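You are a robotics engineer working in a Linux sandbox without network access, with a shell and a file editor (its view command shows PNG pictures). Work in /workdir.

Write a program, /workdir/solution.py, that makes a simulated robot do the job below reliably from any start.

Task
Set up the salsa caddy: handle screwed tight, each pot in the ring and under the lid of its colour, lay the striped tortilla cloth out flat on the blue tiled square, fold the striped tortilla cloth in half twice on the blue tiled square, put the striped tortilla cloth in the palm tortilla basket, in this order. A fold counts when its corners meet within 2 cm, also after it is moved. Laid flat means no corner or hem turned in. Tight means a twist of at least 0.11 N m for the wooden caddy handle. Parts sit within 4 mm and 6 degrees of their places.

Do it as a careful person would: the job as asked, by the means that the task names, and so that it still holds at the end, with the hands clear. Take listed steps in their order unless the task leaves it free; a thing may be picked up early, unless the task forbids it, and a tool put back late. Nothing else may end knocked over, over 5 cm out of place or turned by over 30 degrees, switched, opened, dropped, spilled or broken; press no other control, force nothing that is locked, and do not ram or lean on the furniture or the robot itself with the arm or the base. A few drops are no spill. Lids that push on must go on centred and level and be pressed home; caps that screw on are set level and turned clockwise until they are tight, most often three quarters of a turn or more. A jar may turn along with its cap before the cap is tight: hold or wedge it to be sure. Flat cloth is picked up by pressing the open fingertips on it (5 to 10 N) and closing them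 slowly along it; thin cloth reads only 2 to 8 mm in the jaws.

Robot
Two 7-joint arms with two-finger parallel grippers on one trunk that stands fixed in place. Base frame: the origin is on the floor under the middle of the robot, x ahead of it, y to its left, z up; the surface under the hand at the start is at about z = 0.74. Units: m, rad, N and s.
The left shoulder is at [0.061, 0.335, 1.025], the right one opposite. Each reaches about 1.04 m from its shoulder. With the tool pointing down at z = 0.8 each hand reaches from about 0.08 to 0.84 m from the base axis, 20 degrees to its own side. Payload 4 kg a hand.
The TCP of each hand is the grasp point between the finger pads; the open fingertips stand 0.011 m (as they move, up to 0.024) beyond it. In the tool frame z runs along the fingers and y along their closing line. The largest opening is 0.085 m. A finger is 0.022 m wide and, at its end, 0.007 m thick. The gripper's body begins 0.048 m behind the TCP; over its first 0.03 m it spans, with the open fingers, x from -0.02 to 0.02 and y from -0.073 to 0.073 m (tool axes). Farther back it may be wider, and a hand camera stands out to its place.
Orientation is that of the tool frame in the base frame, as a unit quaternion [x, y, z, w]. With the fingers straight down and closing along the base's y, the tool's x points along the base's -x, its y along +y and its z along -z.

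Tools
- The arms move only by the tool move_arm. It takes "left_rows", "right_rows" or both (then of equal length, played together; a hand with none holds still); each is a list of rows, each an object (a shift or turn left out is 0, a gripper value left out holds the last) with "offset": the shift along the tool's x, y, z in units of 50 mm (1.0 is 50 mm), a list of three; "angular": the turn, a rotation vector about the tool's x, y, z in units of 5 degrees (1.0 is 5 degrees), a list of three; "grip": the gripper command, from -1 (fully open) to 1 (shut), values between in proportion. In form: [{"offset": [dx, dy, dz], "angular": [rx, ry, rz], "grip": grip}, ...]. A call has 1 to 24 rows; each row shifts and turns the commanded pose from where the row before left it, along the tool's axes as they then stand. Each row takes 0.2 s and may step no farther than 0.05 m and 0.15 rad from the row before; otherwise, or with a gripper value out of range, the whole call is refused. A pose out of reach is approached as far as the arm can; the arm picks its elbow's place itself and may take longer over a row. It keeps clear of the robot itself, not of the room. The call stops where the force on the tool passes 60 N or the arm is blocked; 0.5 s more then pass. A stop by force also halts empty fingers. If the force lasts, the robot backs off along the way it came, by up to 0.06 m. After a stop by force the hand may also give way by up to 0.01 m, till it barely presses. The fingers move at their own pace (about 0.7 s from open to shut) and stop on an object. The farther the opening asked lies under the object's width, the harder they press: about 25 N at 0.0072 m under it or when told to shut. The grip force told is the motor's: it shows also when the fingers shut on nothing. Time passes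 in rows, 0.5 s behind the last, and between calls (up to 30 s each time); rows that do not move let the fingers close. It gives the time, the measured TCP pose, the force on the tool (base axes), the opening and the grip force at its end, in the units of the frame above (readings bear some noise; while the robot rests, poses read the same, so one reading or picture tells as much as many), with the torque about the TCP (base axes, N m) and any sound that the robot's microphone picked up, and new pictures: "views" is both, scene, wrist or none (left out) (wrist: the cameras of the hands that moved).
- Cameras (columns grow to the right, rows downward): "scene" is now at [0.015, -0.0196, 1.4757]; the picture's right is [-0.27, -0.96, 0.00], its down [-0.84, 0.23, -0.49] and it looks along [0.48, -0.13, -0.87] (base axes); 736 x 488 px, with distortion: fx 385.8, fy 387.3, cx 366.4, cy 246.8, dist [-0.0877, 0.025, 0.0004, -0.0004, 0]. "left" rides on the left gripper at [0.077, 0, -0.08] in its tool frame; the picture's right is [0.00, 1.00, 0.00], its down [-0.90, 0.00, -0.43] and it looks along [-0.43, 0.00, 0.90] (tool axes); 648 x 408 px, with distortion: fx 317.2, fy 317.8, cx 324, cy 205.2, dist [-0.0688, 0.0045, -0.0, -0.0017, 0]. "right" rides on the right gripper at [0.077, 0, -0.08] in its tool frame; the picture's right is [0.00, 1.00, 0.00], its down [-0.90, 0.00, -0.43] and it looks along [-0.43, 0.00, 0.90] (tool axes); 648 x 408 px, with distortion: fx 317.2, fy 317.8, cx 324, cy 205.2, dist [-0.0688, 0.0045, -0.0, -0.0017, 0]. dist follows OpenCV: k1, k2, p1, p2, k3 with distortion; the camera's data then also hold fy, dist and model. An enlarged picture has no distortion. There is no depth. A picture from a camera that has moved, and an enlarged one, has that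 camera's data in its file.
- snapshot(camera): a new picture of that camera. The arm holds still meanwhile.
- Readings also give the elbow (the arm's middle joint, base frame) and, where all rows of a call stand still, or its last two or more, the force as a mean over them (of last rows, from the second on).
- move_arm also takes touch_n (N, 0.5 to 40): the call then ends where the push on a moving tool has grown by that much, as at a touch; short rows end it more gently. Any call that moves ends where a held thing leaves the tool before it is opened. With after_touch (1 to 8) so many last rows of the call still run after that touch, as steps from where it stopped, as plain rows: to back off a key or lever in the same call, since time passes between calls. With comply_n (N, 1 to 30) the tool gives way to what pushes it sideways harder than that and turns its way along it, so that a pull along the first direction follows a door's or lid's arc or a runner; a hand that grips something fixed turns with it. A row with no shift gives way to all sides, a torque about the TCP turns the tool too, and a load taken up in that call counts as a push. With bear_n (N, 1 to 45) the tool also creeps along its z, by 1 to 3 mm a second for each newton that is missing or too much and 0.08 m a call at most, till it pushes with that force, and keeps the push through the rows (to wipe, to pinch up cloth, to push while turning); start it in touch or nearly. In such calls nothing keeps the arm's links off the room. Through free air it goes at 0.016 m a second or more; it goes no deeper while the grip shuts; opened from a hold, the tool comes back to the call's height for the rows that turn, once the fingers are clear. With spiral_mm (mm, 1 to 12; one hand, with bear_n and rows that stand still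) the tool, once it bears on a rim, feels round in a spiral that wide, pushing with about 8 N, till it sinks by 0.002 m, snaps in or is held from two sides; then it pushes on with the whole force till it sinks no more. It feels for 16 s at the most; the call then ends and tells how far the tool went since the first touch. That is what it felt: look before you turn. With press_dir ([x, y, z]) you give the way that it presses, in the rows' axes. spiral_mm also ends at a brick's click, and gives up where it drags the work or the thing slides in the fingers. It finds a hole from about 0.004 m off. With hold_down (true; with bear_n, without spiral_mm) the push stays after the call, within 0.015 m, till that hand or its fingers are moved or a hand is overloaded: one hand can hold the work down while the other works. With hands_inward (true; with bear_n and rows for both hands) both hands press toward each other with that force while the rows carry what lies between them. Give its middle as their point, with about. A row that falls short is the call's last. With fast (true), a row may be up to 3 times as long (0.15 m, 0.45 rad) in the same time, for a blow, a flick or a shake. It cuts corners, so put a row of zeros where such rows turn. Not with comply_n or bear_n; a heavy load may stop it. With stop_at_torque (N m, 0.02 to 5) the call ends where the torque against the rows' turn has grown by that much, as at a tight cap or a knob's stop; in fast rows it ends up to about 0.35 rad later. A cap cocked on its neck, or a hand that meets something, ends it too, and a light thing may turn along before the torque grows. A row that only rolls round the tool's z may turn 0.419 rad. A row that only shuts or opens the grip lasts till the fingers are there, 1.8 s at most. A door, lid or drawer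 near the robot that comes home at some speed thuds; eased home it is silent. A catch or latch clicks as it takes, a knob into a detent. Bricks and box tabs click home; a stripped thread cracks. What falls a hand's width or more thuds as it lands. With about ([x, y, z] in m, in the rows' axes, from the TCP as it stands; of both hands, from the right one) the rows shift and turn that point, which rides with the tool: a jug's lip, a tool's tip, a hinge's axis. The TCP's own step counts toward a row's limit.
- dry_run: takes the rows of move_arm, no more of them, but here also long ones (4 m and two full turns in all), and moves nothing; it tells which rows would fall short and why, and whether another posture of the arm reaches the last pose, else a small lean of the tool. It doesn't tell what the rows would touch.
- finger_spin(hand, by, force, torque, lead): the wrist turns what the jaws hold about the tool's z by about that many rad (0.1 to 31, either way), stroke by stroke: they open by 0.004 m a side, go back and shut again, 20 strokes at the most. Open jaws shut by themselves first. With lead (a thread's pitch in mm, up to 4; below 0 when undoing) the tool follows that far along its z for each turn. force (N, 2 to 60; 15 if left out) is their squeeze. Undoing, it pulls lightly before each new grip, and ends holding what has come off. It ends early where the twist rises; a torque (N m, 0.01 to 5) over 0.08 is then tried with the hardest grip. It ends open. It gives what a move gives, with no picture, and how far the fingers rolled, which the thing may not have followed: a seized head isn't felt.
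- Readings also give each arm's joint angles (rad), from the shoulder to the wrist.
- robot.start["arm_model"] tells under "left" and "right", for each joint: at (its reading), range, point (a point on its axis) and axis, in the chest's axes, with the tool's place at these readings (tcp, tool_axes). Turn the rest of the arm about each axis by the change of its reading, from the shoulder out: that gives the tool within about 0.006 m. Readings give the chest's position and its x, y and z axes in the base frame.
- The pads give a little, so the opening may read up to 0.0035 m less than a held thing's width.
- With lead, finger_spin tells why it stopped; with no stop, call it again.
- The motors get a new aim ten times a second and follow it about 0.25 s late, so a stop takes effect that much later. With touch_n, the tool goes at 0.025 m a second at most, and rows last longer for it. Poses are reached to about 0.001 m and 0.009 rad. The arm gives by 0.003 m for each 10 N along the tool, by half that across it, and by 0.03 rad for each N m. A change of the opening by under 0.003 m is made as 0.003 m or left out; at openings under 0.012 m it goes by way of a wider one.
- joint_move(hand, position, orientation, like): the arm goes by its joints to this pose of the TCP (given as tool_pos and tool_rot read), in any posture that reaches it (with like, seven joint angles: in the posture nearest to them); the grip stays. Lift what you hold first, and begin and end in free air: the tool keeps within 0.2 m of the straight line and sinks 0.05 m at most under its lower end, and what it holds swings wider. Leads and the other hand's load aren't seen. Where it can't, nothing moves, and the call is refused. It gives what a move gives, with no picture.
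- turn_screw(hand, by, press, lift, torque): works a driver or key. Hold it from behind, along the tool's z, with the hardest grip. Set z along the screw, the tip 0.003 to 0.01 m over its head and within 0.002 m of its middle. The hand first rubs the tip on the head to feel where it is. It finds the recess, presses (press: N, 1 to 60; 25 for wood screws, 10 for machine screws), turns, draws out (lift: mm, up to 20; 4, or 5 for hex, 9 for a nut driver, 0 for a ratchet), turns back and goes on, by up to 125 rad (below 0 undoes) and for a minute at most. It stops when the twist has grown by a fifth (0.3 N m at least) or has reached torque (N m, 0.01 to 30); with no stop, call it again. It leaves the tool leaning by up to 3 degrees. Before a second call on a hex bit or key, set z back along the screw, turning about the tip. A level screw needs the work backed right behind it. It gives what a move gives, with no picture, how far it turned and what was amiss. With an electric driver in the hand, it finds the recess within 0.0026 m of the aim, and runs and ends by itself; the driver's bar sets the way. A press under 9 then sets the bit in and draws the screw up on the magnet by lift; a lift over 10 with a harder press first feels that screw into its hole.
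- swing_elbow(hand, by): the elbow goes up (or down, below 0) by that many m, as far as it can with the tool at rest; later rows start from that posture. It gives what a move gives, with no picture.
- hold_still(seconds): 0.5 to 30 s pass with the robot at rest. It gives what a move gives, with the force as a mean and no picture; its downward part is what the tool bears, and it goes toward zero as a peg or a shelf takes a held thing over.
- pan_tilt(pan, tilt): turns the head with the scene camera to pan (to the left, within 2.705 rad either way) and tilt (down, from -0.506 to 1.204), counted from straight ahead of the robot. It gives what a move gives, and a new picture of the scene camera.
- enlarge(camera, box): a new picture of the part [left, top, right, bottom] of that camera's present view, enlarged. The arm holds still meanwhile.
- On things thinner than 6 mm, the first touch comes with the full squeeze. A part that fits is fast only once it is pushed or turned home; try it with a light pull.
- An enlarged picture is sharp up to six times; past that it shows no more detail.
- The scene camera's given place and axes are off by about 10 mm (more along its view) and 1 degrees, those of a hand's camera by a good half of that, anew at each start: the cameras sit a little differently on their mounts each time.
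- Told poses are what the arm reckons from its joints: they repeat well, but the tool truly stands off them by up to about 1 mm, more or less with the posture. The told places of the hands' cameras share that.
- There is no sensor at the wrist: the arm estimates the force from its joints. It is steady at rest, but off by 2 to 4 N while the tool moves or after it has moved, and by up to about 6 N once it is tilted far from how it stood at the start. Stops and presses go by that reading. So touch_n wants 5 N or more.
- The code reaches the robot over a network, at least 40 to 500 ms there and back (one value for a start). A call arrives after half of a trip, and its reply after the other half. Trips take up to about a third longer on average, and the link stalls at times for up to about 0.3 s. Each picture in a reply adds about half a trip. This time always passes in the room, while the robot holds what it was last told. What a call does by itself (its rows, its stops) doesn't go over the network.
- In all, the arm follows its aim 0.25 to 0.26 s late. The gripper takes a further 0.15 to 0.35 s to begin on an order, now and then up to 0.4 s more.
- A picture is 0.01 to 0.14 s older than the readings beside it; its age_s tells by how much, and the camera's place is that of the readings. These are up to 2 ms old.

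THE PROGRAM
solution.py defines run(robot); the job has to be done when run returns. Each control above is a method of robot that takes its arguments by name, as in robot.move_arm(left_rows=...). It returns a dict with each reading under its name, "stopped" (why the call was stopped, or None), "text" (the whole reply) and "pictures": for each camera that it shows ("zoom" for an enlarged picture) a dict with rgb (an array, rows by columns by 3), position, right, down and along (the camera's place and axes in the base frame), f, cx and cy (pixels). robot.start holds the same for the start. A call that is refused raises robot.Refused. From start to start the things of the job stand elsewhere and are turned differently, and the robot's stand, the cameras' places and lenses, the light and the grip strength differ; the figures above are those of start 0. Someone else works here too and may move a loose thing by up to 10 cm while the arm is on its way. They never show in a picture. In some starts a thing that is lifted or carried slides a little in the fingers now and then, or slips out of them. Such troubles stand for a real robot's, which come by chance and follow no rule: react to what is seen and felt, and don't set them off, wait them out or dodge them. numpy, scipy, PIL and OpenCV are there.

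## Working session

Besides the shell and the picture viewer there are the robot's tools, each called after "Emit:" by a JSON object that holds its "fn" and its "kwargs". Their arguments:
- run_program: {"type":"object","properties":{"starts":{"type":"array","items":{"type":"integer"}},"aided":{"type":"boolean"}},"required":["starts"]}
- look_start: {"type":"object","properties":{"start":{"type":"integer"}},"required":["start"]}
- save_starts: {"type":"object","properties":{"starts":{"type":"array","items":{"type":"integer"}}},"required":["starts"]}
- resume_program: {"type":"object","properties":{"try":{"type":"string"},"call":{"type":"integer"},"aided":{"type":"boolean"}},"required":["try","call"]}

Start 0 reads:
clock: 0.0
left_tool_pos: [0.5321, 0.1096, 1.0193]
left_tool_rot: [0.0, 1.0, 0.0, 0.0]
left_ft_force: [0.0, 0.0, 0.0]
left_moment: [0.0, 0.0, 0.0]
left_opening: 0.0853
left_finger_force: 0.1
left_joint angles: [0.134, 0.592, -0.557, 1.216, 0.302, 1.414, 2.482]
left_elbow: [0.2899, 0.3051, 1.3761]
right_tool_pos: [0.5028, -0.3725, 1.0228]
right_tool_rot: [-0.001, 1.0, -0.001, 0.001]
right_ft_force: [0.0, 0.0, 0.0]
right_moment: [0.0, 0.0, 0.0]
right_opening: 0.0853
right_finger_force: 0.1
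right_joint angles: [0.625, 0.511, 1.148, 1.538, -0.469, 1.396, -2.583]
right_elbow: [0.2359, -0.2139, 1.389]
chest position: [0.0, -0.0, 1.0247]
chest axes: [[1.0, 0.0004, 0.0], [-0.0004, 1.0, 0.0], [0.0, 0.0, 1.0]]
head pan, tilt: [-0.269, 1.054]
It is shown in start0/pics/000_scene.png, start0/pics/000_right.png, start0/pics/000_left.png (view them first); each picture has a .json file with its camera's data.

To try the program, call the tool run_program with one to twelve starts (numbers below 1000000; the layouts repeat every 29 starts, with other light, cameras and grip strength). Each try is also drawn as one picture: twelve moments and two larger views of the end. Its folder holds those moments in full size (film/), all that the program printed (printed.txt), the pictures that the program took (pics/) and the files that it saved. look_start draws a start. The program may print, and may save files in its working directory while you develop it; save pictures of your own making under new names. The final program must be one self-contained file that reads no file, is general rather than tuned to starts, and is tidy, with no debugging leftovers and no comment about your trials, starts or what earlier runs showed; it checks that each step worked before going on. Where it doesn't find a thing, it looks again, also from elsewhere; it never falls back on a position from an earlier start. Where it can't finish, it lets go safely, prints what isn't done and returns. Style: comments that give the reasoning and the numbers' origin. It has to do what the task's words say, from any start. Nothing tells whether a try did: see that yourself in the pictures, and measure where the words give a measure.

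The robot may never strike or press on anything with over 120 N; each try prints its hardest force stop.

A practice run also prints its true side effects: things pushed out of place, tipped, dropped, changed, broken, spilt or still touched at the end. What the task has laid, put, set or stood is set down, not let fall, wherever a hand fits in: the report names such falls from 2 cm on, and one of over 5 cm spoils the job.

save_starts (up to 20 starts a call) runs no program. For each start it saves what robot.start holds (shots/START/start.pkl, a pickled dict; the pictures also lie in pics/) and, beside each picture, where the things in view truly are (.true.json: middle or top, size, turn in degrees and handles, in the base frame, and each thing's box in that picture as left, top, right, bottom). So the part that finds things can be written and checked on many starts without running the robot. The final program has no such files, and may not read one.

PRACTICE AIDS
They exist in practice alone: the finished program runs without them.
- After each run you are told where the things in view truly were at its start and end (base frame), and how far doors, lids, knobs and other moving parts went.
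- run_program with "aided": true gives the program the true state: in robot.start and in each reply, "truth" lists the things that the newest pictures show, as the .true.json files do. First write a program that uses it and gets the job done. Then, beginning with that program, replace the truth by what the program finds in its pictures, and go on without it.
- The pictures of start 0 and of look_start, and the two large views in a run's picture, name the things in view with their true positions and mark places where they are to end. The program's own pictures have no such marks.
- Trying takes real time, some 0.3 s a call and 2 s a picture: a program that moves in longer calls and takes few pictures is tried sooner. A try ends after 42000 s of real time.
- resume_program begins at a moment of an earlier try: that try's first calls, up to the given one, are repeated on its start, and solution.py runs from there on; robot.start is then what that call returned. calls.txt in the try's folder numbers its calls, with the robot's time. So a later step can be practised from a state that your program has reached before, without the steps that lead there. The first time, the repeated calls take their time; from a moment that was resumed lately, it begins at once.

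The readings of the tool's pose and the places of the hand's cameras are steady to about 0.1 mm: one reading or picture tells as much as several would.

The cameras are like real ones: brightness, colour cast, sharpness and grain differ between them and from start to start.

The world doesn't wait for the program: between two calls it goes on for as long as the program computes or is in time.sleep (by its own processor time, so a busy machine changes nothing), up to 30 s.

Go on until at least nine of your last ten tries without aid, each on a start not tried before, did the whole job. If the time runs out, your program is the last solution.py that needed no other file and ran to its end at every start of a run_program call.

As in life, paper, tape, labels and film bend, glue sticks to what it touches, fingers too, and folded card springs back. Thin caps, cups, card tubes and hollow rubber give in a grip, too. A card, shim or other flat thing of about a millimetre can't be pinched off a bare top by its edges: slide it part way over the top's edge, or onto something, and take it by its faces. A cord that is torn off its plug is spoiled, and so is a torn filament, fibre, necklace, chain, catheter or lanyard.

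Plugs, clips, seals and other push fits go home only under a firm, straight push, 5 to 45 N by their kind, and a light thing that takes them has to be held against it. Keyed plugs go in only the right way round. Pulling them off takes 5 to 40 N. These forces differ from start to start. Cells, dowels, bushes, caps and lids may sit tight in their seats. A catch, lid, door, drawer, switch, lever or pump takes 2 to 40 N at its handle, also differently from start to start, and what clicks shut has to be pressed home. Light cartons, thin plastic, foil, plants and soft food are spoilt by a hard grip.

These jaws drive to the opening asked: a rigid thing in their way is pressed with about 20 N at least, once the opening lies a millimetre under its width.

```bash
cd /workdir; ls -laR . | head -50; cat start0/pics/*.json; nproc; free -g; python3 --version; pip list 2>/dev/null
```

```text
.:
total 16
drwxr-xr-x  4 agent agent 4096 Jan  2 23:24 .
drwxr-xr-x 22 root  root  4096 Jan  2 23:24 ..
drwxr-xr-x  2 agent agent 4096 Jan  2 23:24 pics
drwxr-xr-x  3 agent agent 4096 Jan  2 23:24 start0

./pics:
total 8
drwxr-xr-x 2 agent agent 4096 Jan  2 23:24 .
drwxr-xr-x 4 agent agent 4096 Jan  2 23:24 ..

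./start0:
total 12
drwxr-xr-x 3 agent agent 4096 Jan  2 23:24 .
drwxr-xr-x 4 agent agent 4096 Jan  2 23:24 ..
drwxr-xr-x 2 agent agent 4096 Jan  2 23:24 pics

./start0/pics:
total 1260
drwxr-xr-x 2 agent agent   4096 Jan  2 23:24 .
drwxr-xr-x 3 agent agent   4096 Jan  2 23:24 ..
-rw-r--r-- 1 agent agent    268 Jan  1  1970 000_left.json
-rw-r--r-- 1 agent agent 349156 Jan  1  1970 000_left.png
-rw-r--r-- 1 agent agent    272 Jan  1  1970 000_right.json
-rw-r--r-- 1 agent agent 329271 Jan  1  1970 000_right.png
-rw-r--r-- 1 agent agent    277 Jan  1  1970 000_scene.json
-rw-r--r-- 1 agent agent 585244 Jan  1  1970 000_scene.png
{"position": [0.4559, 0.11, 1.0989], "right": [0.0001, 1.0, -0.0003], "down": [0.9021, 0.0, 0.4315], "along": [0.4315, -0.0002, -0.9021], "f": 317.2, "cx": 324.0, "cy": 205.2, "fy": 317.8, "dist": [-0.0688, 0.0045, -0.0, -0.0017, 0], "model": "radial", "age_s": 0.106}{"position": [0.426, -0.3725, 1.1028], "right": [-0.0021, 1.0, -0.0005], "down": [0.9015, 0.002, 0.4327], "along": [0.4327, 0.0004, -0.9015], "f": 317.2, "cx": 324.0, "cy": 205.2, "fy": 317.8, "dist": [-0.0688, 0.0045, -0.0, -0.0017, 0], "model": "radial", "age_s": 0.126}{"position": [0.015, -0.0196, 1.4757], "right": [-0.2656, -0.9641, 0.0], "down": [-0.8383, 0.2309, -0.4938], "along": [0.4761, -0.1312, -0.8696], "f": 385.8, "cx": 366.4, "cy": 246.8, "fy": 387.3, "dist": [-0.0877, 0.025, 0.0004, -0.0004, 0], "model": "radial", "age_s": 0.105}2
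               total        used        free      shared  buff/cache   available
Mem:               3           0           3           0           0           3
Swap:              0           0           0
Python 3.13.15
```

View /workdir/start0/pics/000_scene.png

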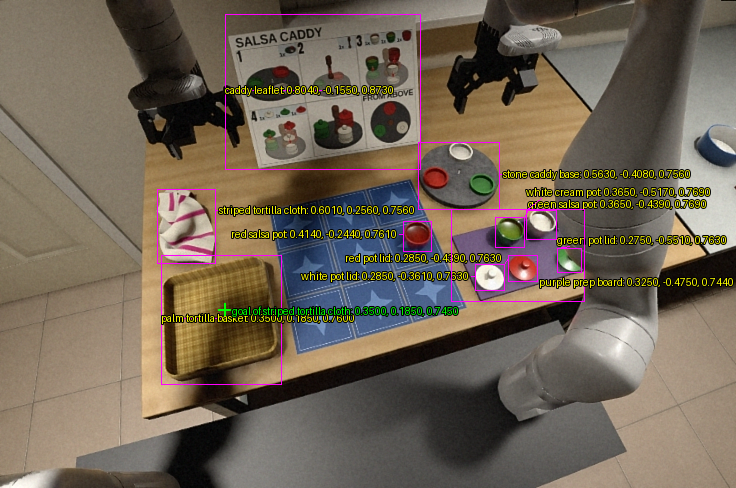

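View /workdir/start0/pics/000_right.png

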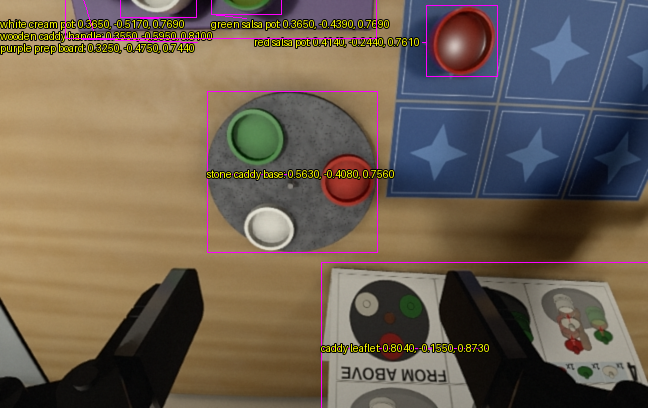

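View /workdir/start0/pics/000_left.png

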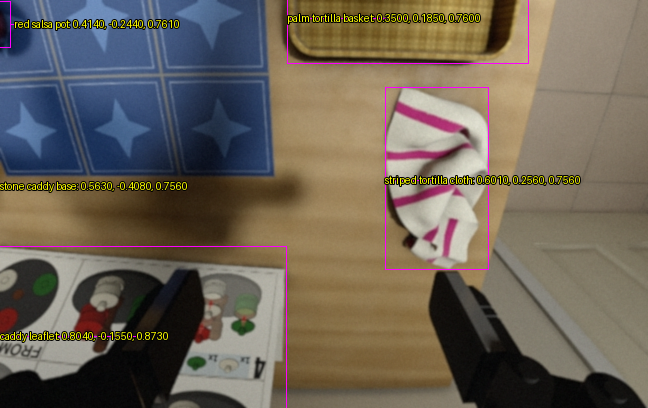

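Emit:
{"fn": "save_starts", "kwargs": {"starts": [0,1,2,3,4,5,6,7,8,9,10,11,12,13,14,15,16,17,18,19]}}

```text
shots/0: start.pkl, pics/000_scene.true.json, pics/000_right.true.json, pics/000_left.true.json
shots/1: start.pkl, pics/000_scene.true.json, pics/000_right.true.json, pics/000_left.true.json
shots/2: start.pkl, pics/000_scene.true.json, pics/000_right.true.json, pics/000_left.true.json
shots/3: start.pkl, pics/000_scene.true.json, pics/000_right.true.json, pics/000_left.true.json
shots/4: start.pkl, pics/000_scene.true.json, pics/000_right.true.json, pics/000_left.true.json
shots/5: start.pkl, pics/000_scene.true.json, pics/000_right.true.json, pics/000_left.true.json
shots/6: start.pkl, pics/000_scene.true.json, pics/000_right.true.json, pics/000_left.true.json
shots/7: start.pkl, pics/000_scene.true.json, pics/000_right.true.json, pics/000_left.true.json
shots/8: start.pkl, pics/000_scene.true.json, pics/000_right.true.json, pics/000_left.true.json
shots/9: start.pkl, pics/000_scene.true.json, pics/000_right.true.json, pics/000_left.true.json
shots/10: start.pkl, pics/000_scene.true.json, pics/000_right.true.json, pics/000_left.true.json
shots/11: start.pkl, pics/000_scene.true.json, pics/000_right.true.json, pics/000_left.true.json
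shots/12: start.pkl, pics/000_scene.true.json, pics/000_right.true.json, pics/000_left.true.json
shots/13: start.pkl, pics/000_scene.true.json, pics/000_right.true.json, pics/000_left.true.json
shots/14: start.pkl, pics/000_scene.true.json, pics/000_right.true.json, pics/000_left.true.json
shots/15: start.pkl, pics/000_scene.true.json, pics/000_right.true.json, pics/000_left.true.json
shots/16: start.pkl, pics/000_scene.true.json, pics/000_right.true.json, pics/000_left.true.json
shots/17: start.pkl, pics/000_scene.true.json, pics/000_right.true.json, pics/000_left.true.json
shots/18: start.pkl, pics/000_scene.true.json, pics/000_right.true.json, pics/000_left.true.json
shots/19: start.pkl, pics/000_scene.true.json, pics/000_right.true.json, pics/000_left.true.json
```

Emit:
{"fn": "save_starts", "kwargs": {"starts": [20,21,22,23,24,25,26,27,28,29,30,31,32,33,34,35,36,37,38,39]}}

```text
shots/20: start.pkl, pics/000_scene.true.json, pics/000_right.true.json, pics/000_left.true.json
shots/21: start.pkl, pics/000_scene.true.json, pics/000_right.true.json, pics/000_left.true.json
shots/22: start.pkl, pics/000_scene.true.json, pics/000_right.true.json, pics/000_left.true.json
shots/23: start.pkl, pics/000_scene.true.json, pics/000_right.true.json, pics/000_left.true.json
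shots/24: start.pkl, pics/000_scene.true.json, pics/000_right.true.json, pics/000_left.true.json
shots/25: start.pkl, pics/000_scene.true.json, pics/000_right.true.json, pics/000_left.true.json
shots/26: start.pkl, pics/000_scene.true.json, pics/000_right.true.json, pics/000_left.true.json
shots/27: start.pkl, pics/000_scene.true.json, pics/000_right.true.json, pics/000_left.true.json
shots/28: start.pkl, pics/000_scene.true.json, pics/000_right.true.json, pics/000_left.true.json
shots/29: start.pkl, pics/000_scene.true.json, pics/000_right.true.json, pics/000_left.true.json
shots/30: start.pkl, pics/000_scene.true.json, pics/000_right.true.json, pics/000_left.true.json
shots/31: start.pkl, pics/000_scene.true.json, pics/000_right.true.json, pics/000_left.true.json
shots/32: start.pkl, pics/000_scene.true.json, pics/000_right.true.json, pics/000_left.true.json
shots/33: start.pkl, pics/000_scene.true.json, pics/000_right.true.json, pics/000_left.true.json
shots/34: start.pkl, pics/000_scene.true.json, pics/000_right.true.json, pics/000_left.true.json
shots/35: start.pkl, pics/000_scene.true.json, pics/000_right.true.json, pics/000_left.true.json
shots/36: start.pkl, pics/000_scene.true.json, pics/000_right.true.json, pics/000_left.true.json
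shots/37: start.pkl, pics/000_scene.true.json, pics/000_right.true.json, pics/000_left.true.json
shots/38: start.pkl, pics/000_scene.true.json, pics/000_right.true.json, pics/000_left.true.json
shots/39: start.pkl, pics/000_scene.true.json, pics/000_right.true.json, pics/000_left.true.json
```

View /workdir/view/m1.png

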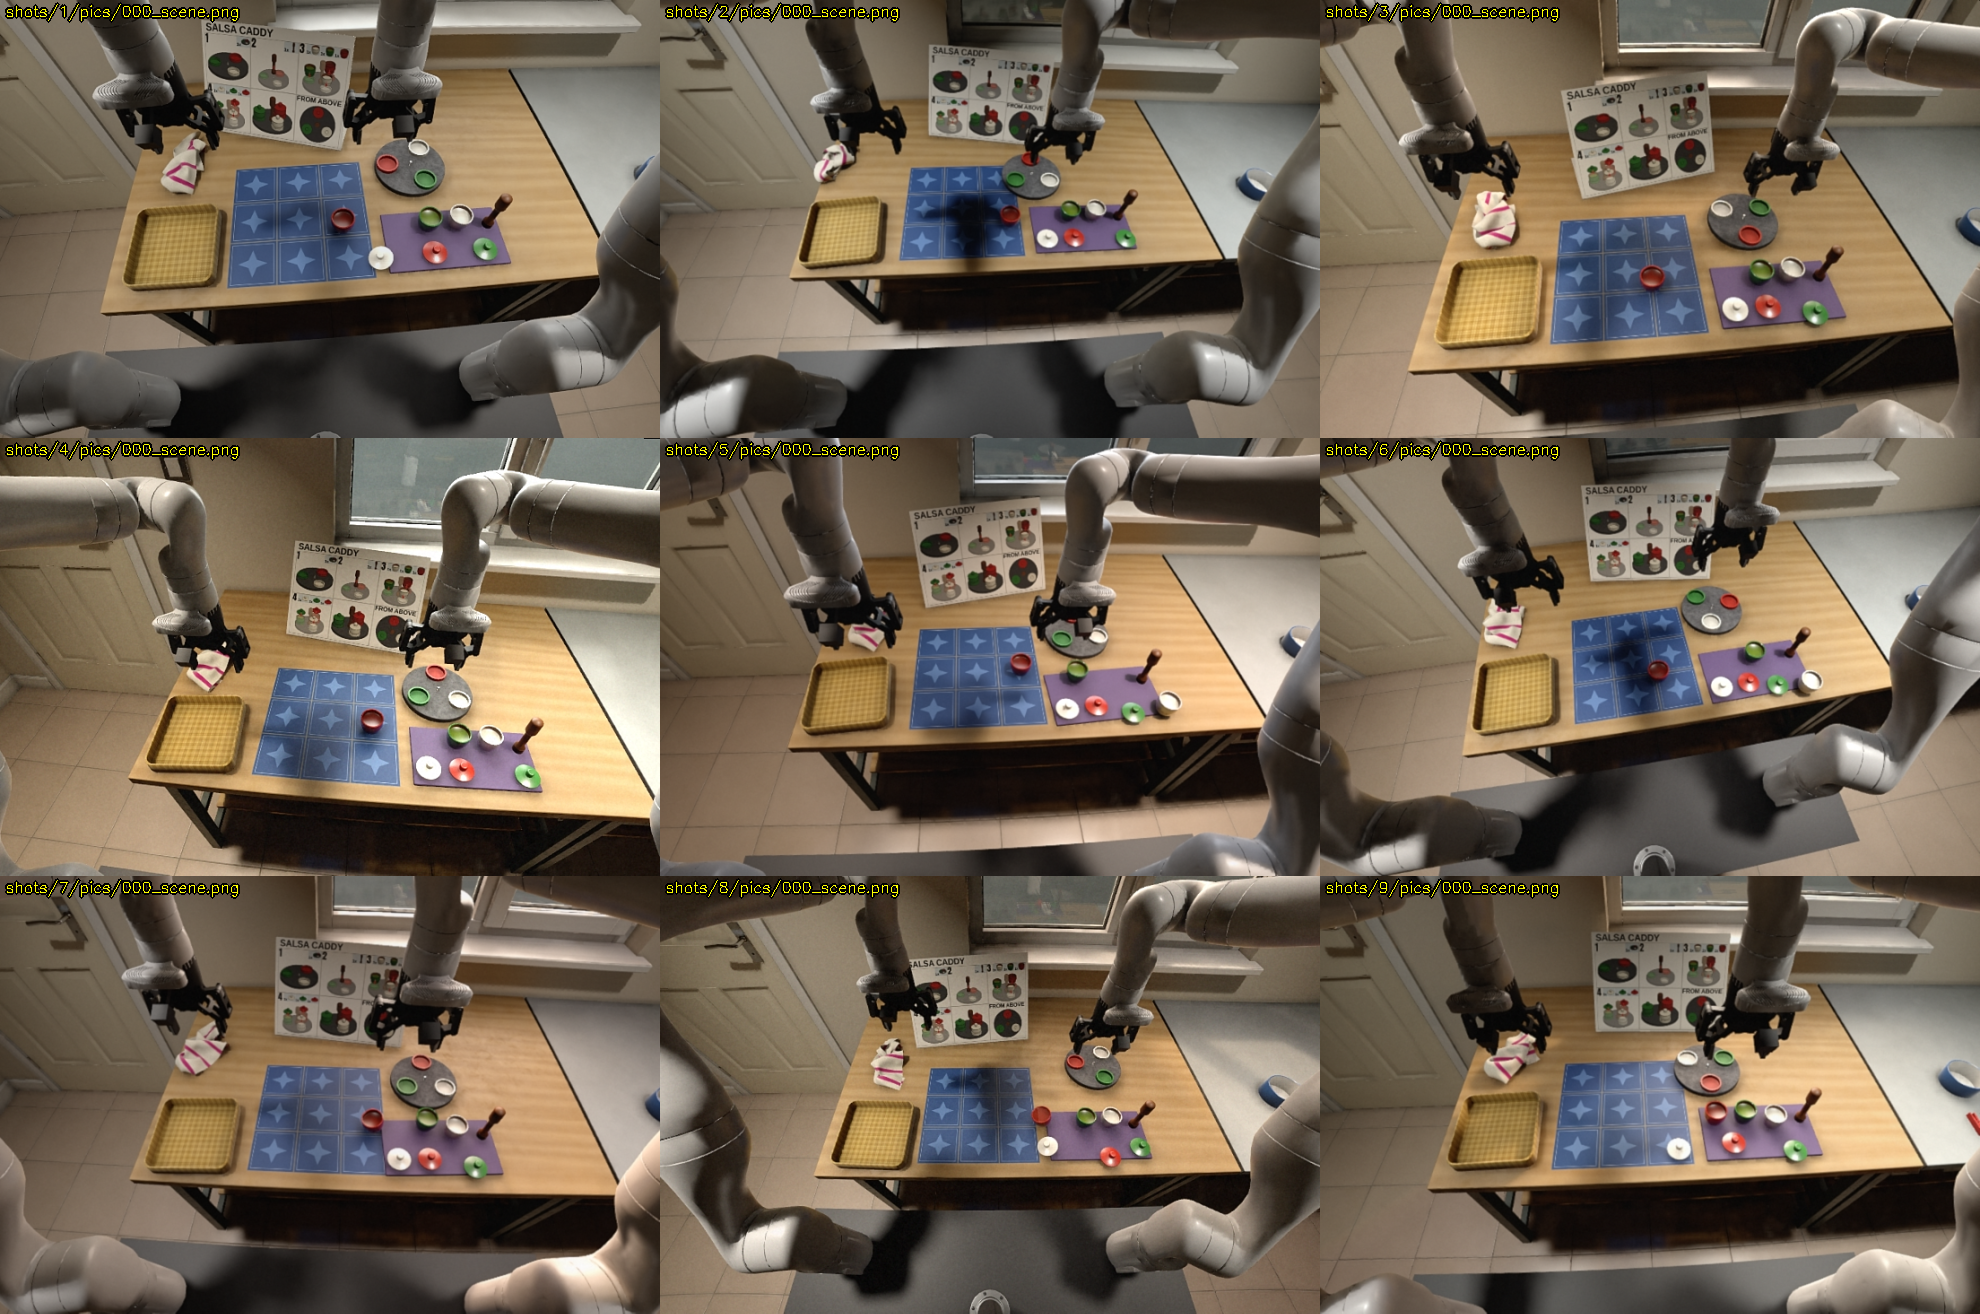

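```bash
cd /workdir; python3 dev/montage.py view/m2.png 4 500 $(for i in $(seq 10 29); do echo shots/$i/pics/000_scene.png; done)
python3 - <<'EOF'
import json,pickle
import numpy as np
def truth(s):
    T={}
    for c in ['scene','left','right']:
        for x in json.load(open(f'shots/{s}/pics/000_{c}.true.json'))['things']: T[x['name']]=x
    return T
short={'stone caddy base':'base','red salsa pot':'Rp','red pot lid':'Rl','green salsa pot':'Gp','green pot lid':'Gl','white cream pot':'Wp','white pot lid':'Wl','wooden caddy handle':'H','striped tortilla cloth':'C','palm tortilla basket':'B','purple prep board':'bd','caddy leaflet':'L'}
for s in range(31):
    T=truth(s)
    sq=np.array(T['blue tiled square']['top'])
    out=f"{s} sq{sq[:2]} {T['blue tiled square']['yaw']:.0f}"
    for n,k in short.items():
        if n in T:
            c=np.array(T[n]['centre'])-sq
            out+=f" {k}({c[0]*1000:.0f},{c[1]*1000:.0f}"+(f",t{T[n]['tilt']}" if T[n].get('tilt') else '')+(f",y{T[n]['yaw']:.0f}" if k in('base','B','L') else '')+")"
    print(out, set(T)-set(short)-{'blue tiled square','tortilla basket'} or '')
EOF
```

```text
0 sq[ 0.415 -0.12 ] 90 base(148,-288,y4) Rp(-1,-124) Rl(-130,-319) Gp(-50,-319) Gl(-140,-431) Wp(-50,-397) Wl(-130,-241) H(-60,-475) C(186,376) B(-65,305,y-90) bd(-90,-355) L(389,-35,y-94) 
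1 sq[0.465 0.03 ] 90 base(139,-311,y-3) Rp(-31,-107) Rl(-127,-320) Gp(-47,-320) Gl(-129,-446) Wp(-47,-398) Wl(-130,-187,t13) H(-57,-476) C(198,321) B(-65,305,y-90) bd(-87,-356) 
2 sq[0.565 0.03 ] 90 base(115,-230,y-94) Rp(-58,-140) Rl(-130,-319) Gp(-50,-319) Gl(-140,-474) Wp(-50,-397) Wl(-130,-241) H(-60,-475) C(206,431) B(-84,338,y-86) bd(-90,-355) 
3 sq[ 0.515 -0.02 ] 90 base(134,-328,y90) Rp(-44,-58) Rl(-130,-319) Gp(-50,-319) Gl(-156,-426) Wp(-50,-397) Wl(-130,-241) H(-60,-475) C(186,361) B(-70,310,y-88) bd(-90,-355) 
4 sq[0.565 0.03 ] 90 base(108,-292,y-93) Rp(-17,-106) Rl(-130,-319) Gp(-50,-319) Gl(-137,-474) Wp(-50,-397) Wl(-130,-241) H(-60,-475) C(182,382) B(-84,329,y-85) bd(-90,-355) 
5 sq[ 0.615 -0.02 ] 90 base(130,-309,y-86) Rp(0,-122) Rl(-135,-306) Gp(-37,-270) Gl(-160,-397) Wp(-150,-489) Wl(-140,-228) H(-55,-457) C(209,341) B(-75,338,y-85) bd(-93,-339) 
6 sq[ 0.465 -0.02 ] 90 base(138,-280,y-169) Rp(-69,-67) Rl(-136,-311) Gp(-55,-350) Gl(-157,-390) Wp(-172,-472) Wl(-137,-233) H(-64,-466) C(212,401) B(-67,330,y-89) bd(-96,-346) L(404,-119,y-98) 
7 sq[0.515 0.03 ] 90 base(120,-300,y-90) Rp(-37,-141,t12) Rl(-133,-282) Gp(-30,-282) Gl(-153,-394) Wp(-50,-357) Wl(-136,-204) H(-58,-435) C(236,396) B(-90,323,y-88) bd(-92,-316) 
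8 sq[0.465 0.03 ] 90 base(172,-398,y-7) Rp(-42,-190,t15) Rl(-166,-375) Gp(-50,-319) Gl(-138,-472) Wp(-50,-397) Wl(-130,-196,t19) H(-60,-475) C(197,330) B(-90,306,y-92) bd(-90,-355) L(386,38,y-84) 
9 sq[0.565 0.03 ] 90 base(124,-249,y89) Rp(-50,-241) Rl(-128,-278) Gp(-50,-319) Gl(-159,-430) Wp(-68,-394) Wl(-134,-139) H(-60,-475) C(209,338) B(-67,319,y-88) bd(-90,-355) 
10 sq[ 0.415 -0.07 ] 90 base(145,-246,y8) Rp(17,-78) Rl(-125,-342) Gp(-45,-336) Gl(-144,-484) Wp(-25,-418) Wl(-136,-222,t21) H(-44,-492) C(183,349) B(-64,309,y-91) bd(-82,-375) L(400,-119,y-81) 
11 sq[0.565 0.03 ] 90 base(125,-349,y-80) Rp(-97,-81) Rl(-45,-395) Gp(-50,-319) Gl(-130,-397) Wp(-123,-499) Wl(-135,-217) H(-60,-475) C(211,332) B(-65,324,y-93) bd(-90,-355) 
12 sq[ 0.415 -0.07 ] 90 base(133,-400,y72) Rp(-81,-72) Rl(-130,-319) Gp(-50,-319) Gl(-158,-419) Wp(-50,-397) Wl(-135,-192,t15) H(-60,-475) C(180,343) B(-90,328,y-89) bd(-90,-355) L(382,-1,y-105) 
13 sq[ 0.415 -0.07 ] 90 base(137,-265,y93) Rp(-100,-76) Rl(-137,-323) Gp(-57,-322) Gl(-152,-519,t18) Wp(-150,-403) Wl(-137,-245) H(-65,-478) C(183,375) B(-87,335,y-93) bd(-96,-359) L(406,-10,y-93) 
14 sq[0.415 0.03 ] 90 base(144,-250,y-84) Rp(-52,-216) Rl(-132,-318) Gp(-140,-500) Gl(-130,-396) Wp(-50,-393) Wl(-135,-240) H(-58,-472) C(190,353) B(-75,331,y-88) bd(-91,-352) L(406,-105,y-90) 
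15 sq[0.565 0.03 ] 90 base(117,-249,y92) Rp(-53,-212) Rl(-165,-313) Gp(-141,-508,t15) Gl(-136,-408) Wp(-47,-382) Wl(-141,-185,t19) H(-54,-460) C(193,346) B(-84,327,y-85) bd(-88,-341) 
16 sq[0.465 0.08 ] 90 base(120,-300,y-90) Rp(-42,-216) Rl(-143,-326) Gp(-63,-327) Gl(-189,-400,t24) Wp(-64,-405) Wl(-142,-248) H(-75,-483) C(203,394) B(-72,317,y-87) bd(-103,-363) 
17 sq[ 0.415 -0.12 ] 90 base(131,-254,y176) Rp(-28,-210) Rl(-129,-314) Gp(-49,-315) Wp(-50,-393) Wl(-132,-229) H(-60,-471) C(202,392) B(-83,306,y-96) bd(-89,-351) L(399,-74,y-81) 
18 sq[ 0.515 -0.07 ] 90 base(143,-288,y92) Rp(-60,-186,t13) Rl(-142,-514,t19) Gp(-16,-313) Gl(-169,-309) Wp(-120,-400) Wl(-145,-221) H(-60,-475) C(192,399) B(-69,309,y-95) bd(-90,-355) L(382,-170,y-91) 
19 sq[0.415 0.03 ] 90 base(140,-288,y-85) Rp(0,-60) Rl(-130,-319) Gp(-29,-317) Gl(-140,-500) Wp(-151,-414) Wl(-131,-73) H(-60,-475) C(178,314) B(-74,307,y-97) bd(-90,-355) 
20 sq[0.465 0.03 ] 90 base(137,-387,y-93) Rp(-28,-248) Rl(-135,-265) Gp(-32,-325) Gl(-116,-399) Wp(-36,-403) Wl(-143,-53) H(-50,-481) C(222,369) B(-74,332,y-99) bd(-74,-359) L(370,-166,y-91) 
21 sq[ 0.415 -0.12 ] 90 base(149,-334,y2) Rp(-96,-57) Rl(-130,-319) Gp(-50,-319) Gl(-159,-447) Wp(-50,-397) Wl(-130,-241) H(-60,-475) C(238,425) B(-81,316,y-90) bd(-90,-355) L(391,-72,y-86) 
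22 sq[ 0.465 -0.02 ] 90 base(127,-324,y-104) Rp(-9,-94) Rl(-130,-319) Gp(-50,-319) Gl(-130,-397) Wp(-135,-483) Wl(-130,-241) H(-60,-475) C(204,324) B(-71,311,y-94) bd(-90,-355) 
23 sq[0.465 0.03 ] 90 base(120,-300,y-90) Rp(-75,-64) Rl(-130,-294) Gp(-25,-278) Gl(-152,-493,t16) Wp(-68,-378) Wl(-143,-191) H(-51,-445) C(179,359) B(-80,328,y-86) bd(-88,-327) L(371,50,y-88) 
24 sq[0.465 0.03 ] 90 base(138,-408,y-107) Rp(-4,-203,t14) Rl(-142,-316) Gp(-191,-476,t24) Gl(-143,-394) Wp(-63,-395) Wl(-142,-238) H(-73,-473) C(187,399) B(-80,315,y-89) bd(-103,-352) L(383,-26,y-97) 
25 sq[ 0.515 -0.02 ] 90 base(137,-388,y82) Rp(7,-57) Rl(-130,-319) Gp(-50,-319) Gl(-148,-478) Wp(-50,-397) Wl(-130,-241) H(-60,-475) C(189,390) B(-73,331,y-96) bd(-90,-355) 
26 sq[ 0.415 -0.02 ] 90 base(123,-280,y-88) Rp(-16,-58) Rl(-130,-319) Gp(-26,-326) Gl(-123,-422) Wp(-50,-397) Wl(-130,-241) H(-60,-475) C(242,377) B(-73,313,y-98) bd(-90,-355) L(392,3,y-99) 
27 sq[0.565 0.13 ] 90 base(115,-202,y96) Rp(-50,-241) Rl(-145,-491) Gp(-50,-319) Gl(-130,-397) Wp(1,-406,t18) Wl(-141,-187,t13) H(-60,-475) C(242,380) B(-68,323,y-94) bd(-90,-355) 
28 sq[0.515 0.03 ] 90 base(120,-300,y-90) Rp(-22,-217) Rl(-162,-292) Gp(-50,-319) Gl(-140,-378) Wp(-126,-519,t16) Wl(-143,-122) H(-60,-475) C(169,323) B(-66,324,y-87) bd(-90,-355) 
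29 sq[ 0.415 -0.12 ] 90 base(148,-288,y4) Rp(-1,-124) Rl(-130,-319) Gp(-50,-319) Gl(-140,-431) Wp(-50,-397) Wl(-130,-241) H(-60,-475) C(186,376) B(-65,305,y-90) bd(-90,-355) L(389,-35,y-94) 
30 sq[0.465 0.03 ] 90 base(139,-311,y-3) Rp(-31,-107) Rl(-127,-320) Gp(-47,-320) Gl(-129,-446) Wp(-47,-398) Wl(-130,-187,t13) H(-57,-476) C(198,321) B(-65,305,y-90) bd(-87,-356) L(370,47,y-107) 
```

View /workdir/view/m2.png

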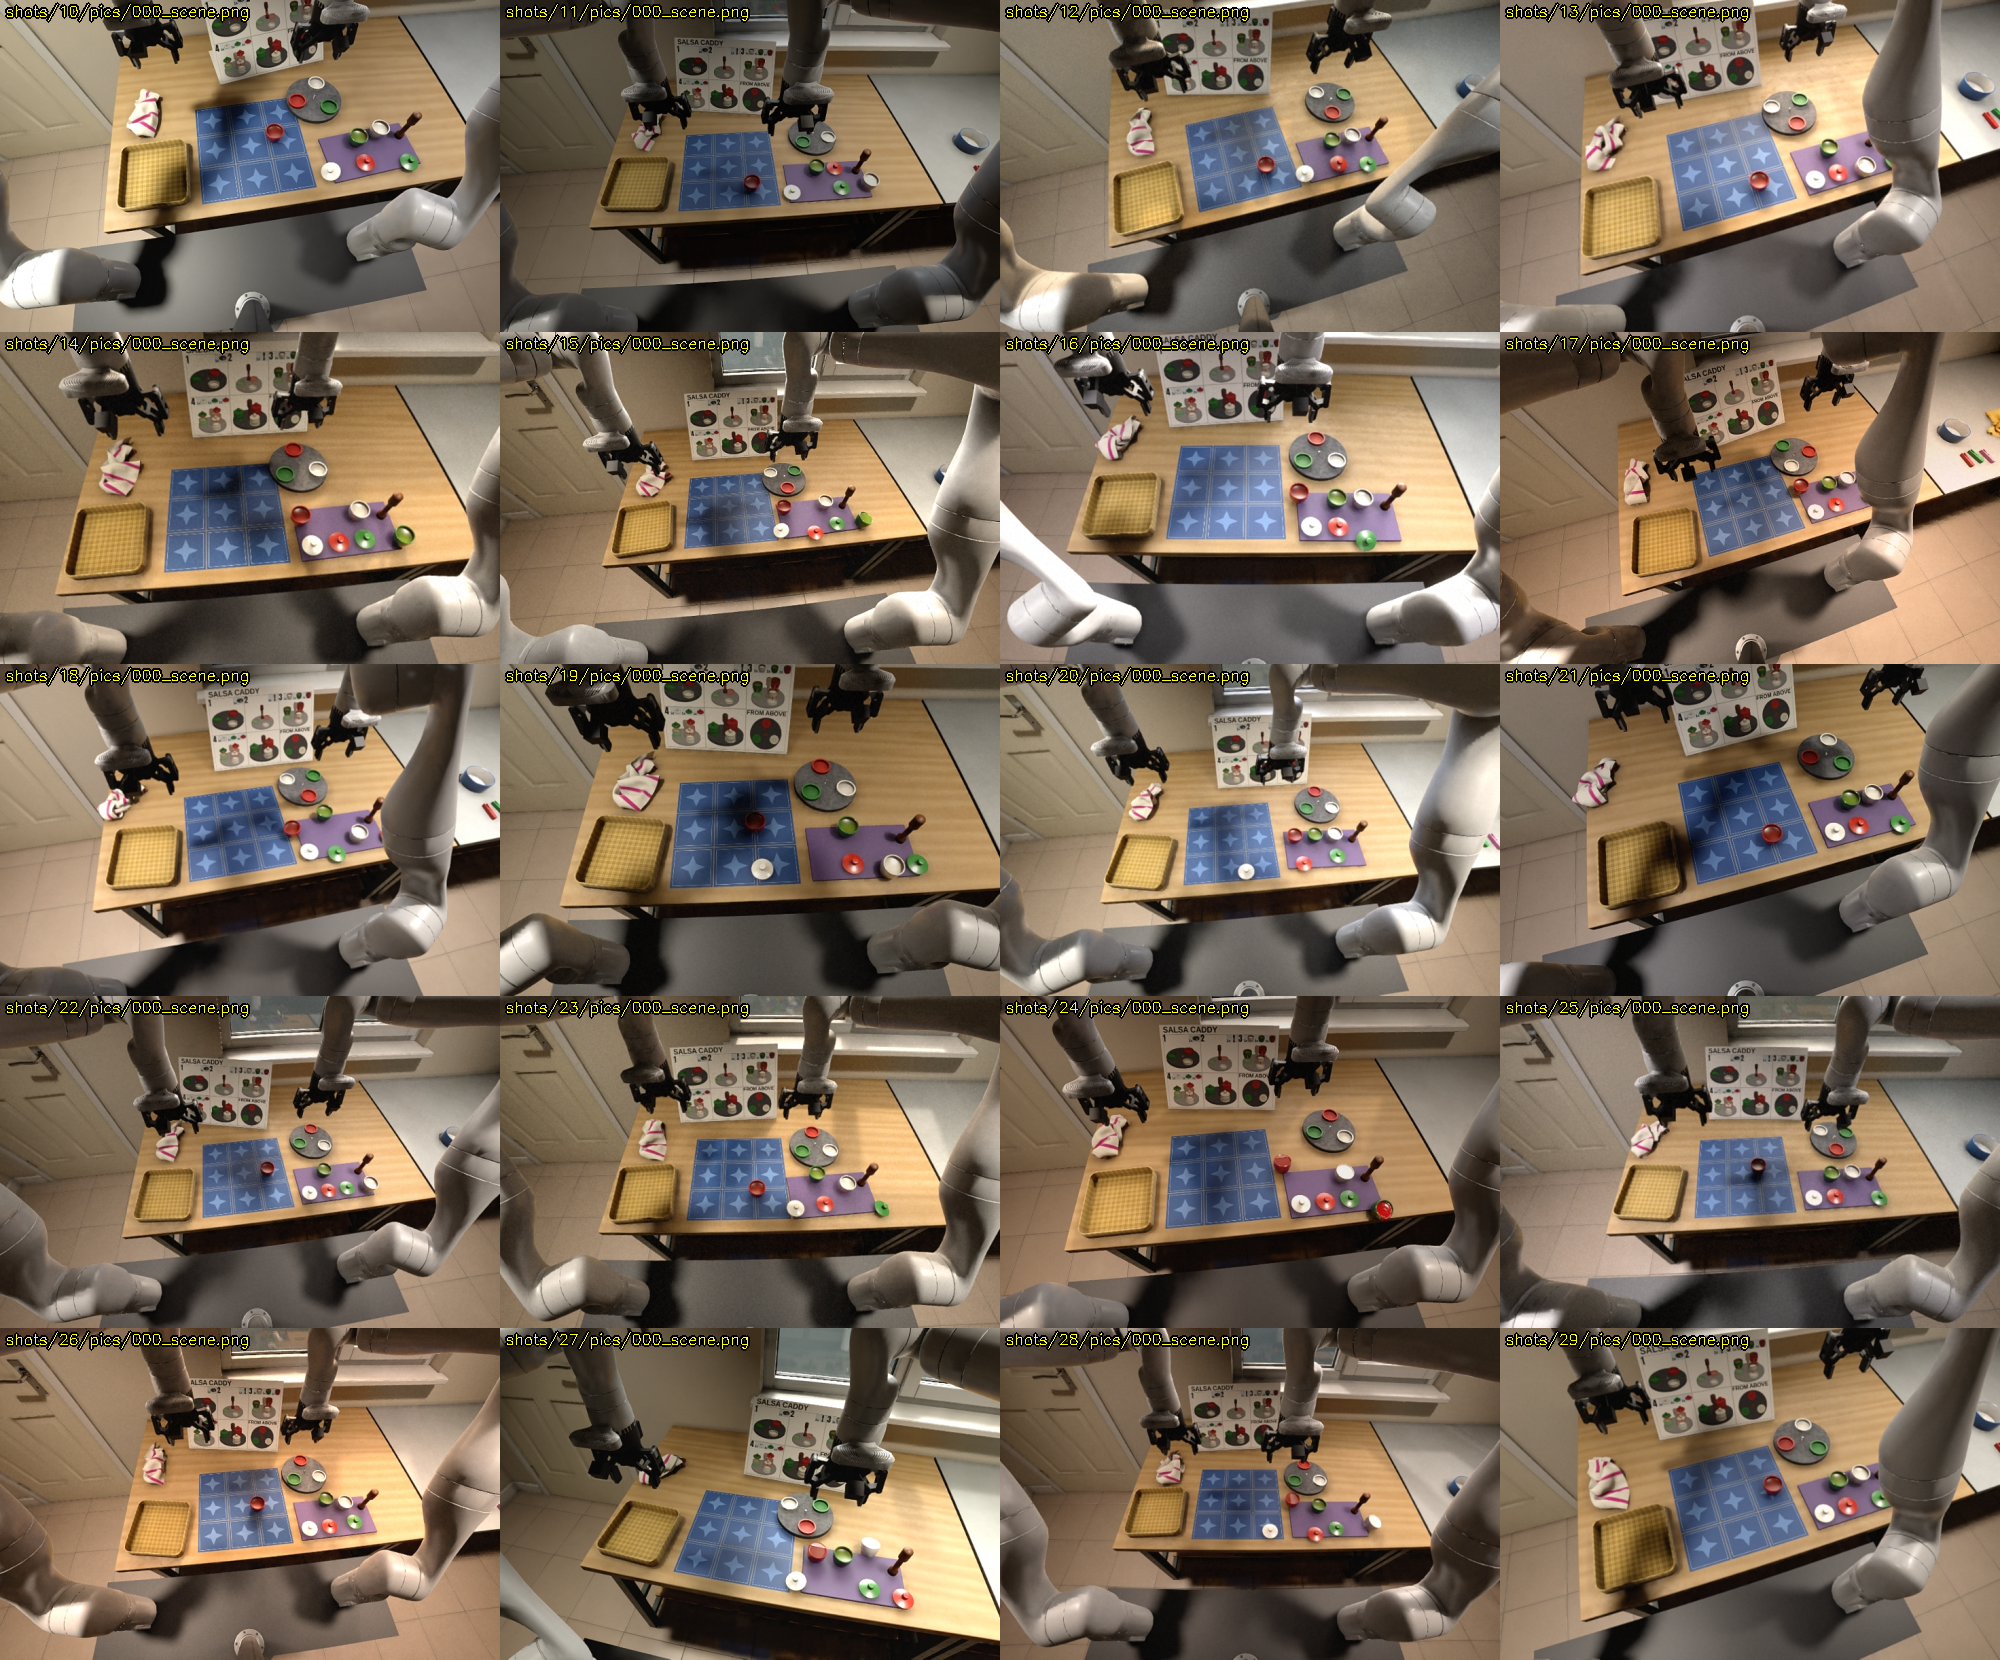

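```bash
cd /workdir; python3 - <<'EOF'
import json,cv2,sys
sys.path.insert(0,'dev')
from montage import montage
ims=[];labs=[]
for s in [0,15,24,25,27,28,16,18,30,31,35,38]:
    T={x['name']:x for x in json.load(open(f'shots/{s}/pics/000_scene.true.json'))['things']}
    b=T['purple prep board']['box']
    im=cv2.imread(f'shots/{s}/pics/000_scene.png')
    cx,cy=(b[0]+b[2])//2-20,(b[1]+b[3])//2-15
    ims.append(im[max(cy-70,0):cy+70,cx-110:cx+110]);labs.append(str(s))
montage(ims,'view/m3.png',3,660,labs)
EOF
```

```text
(no output)
```

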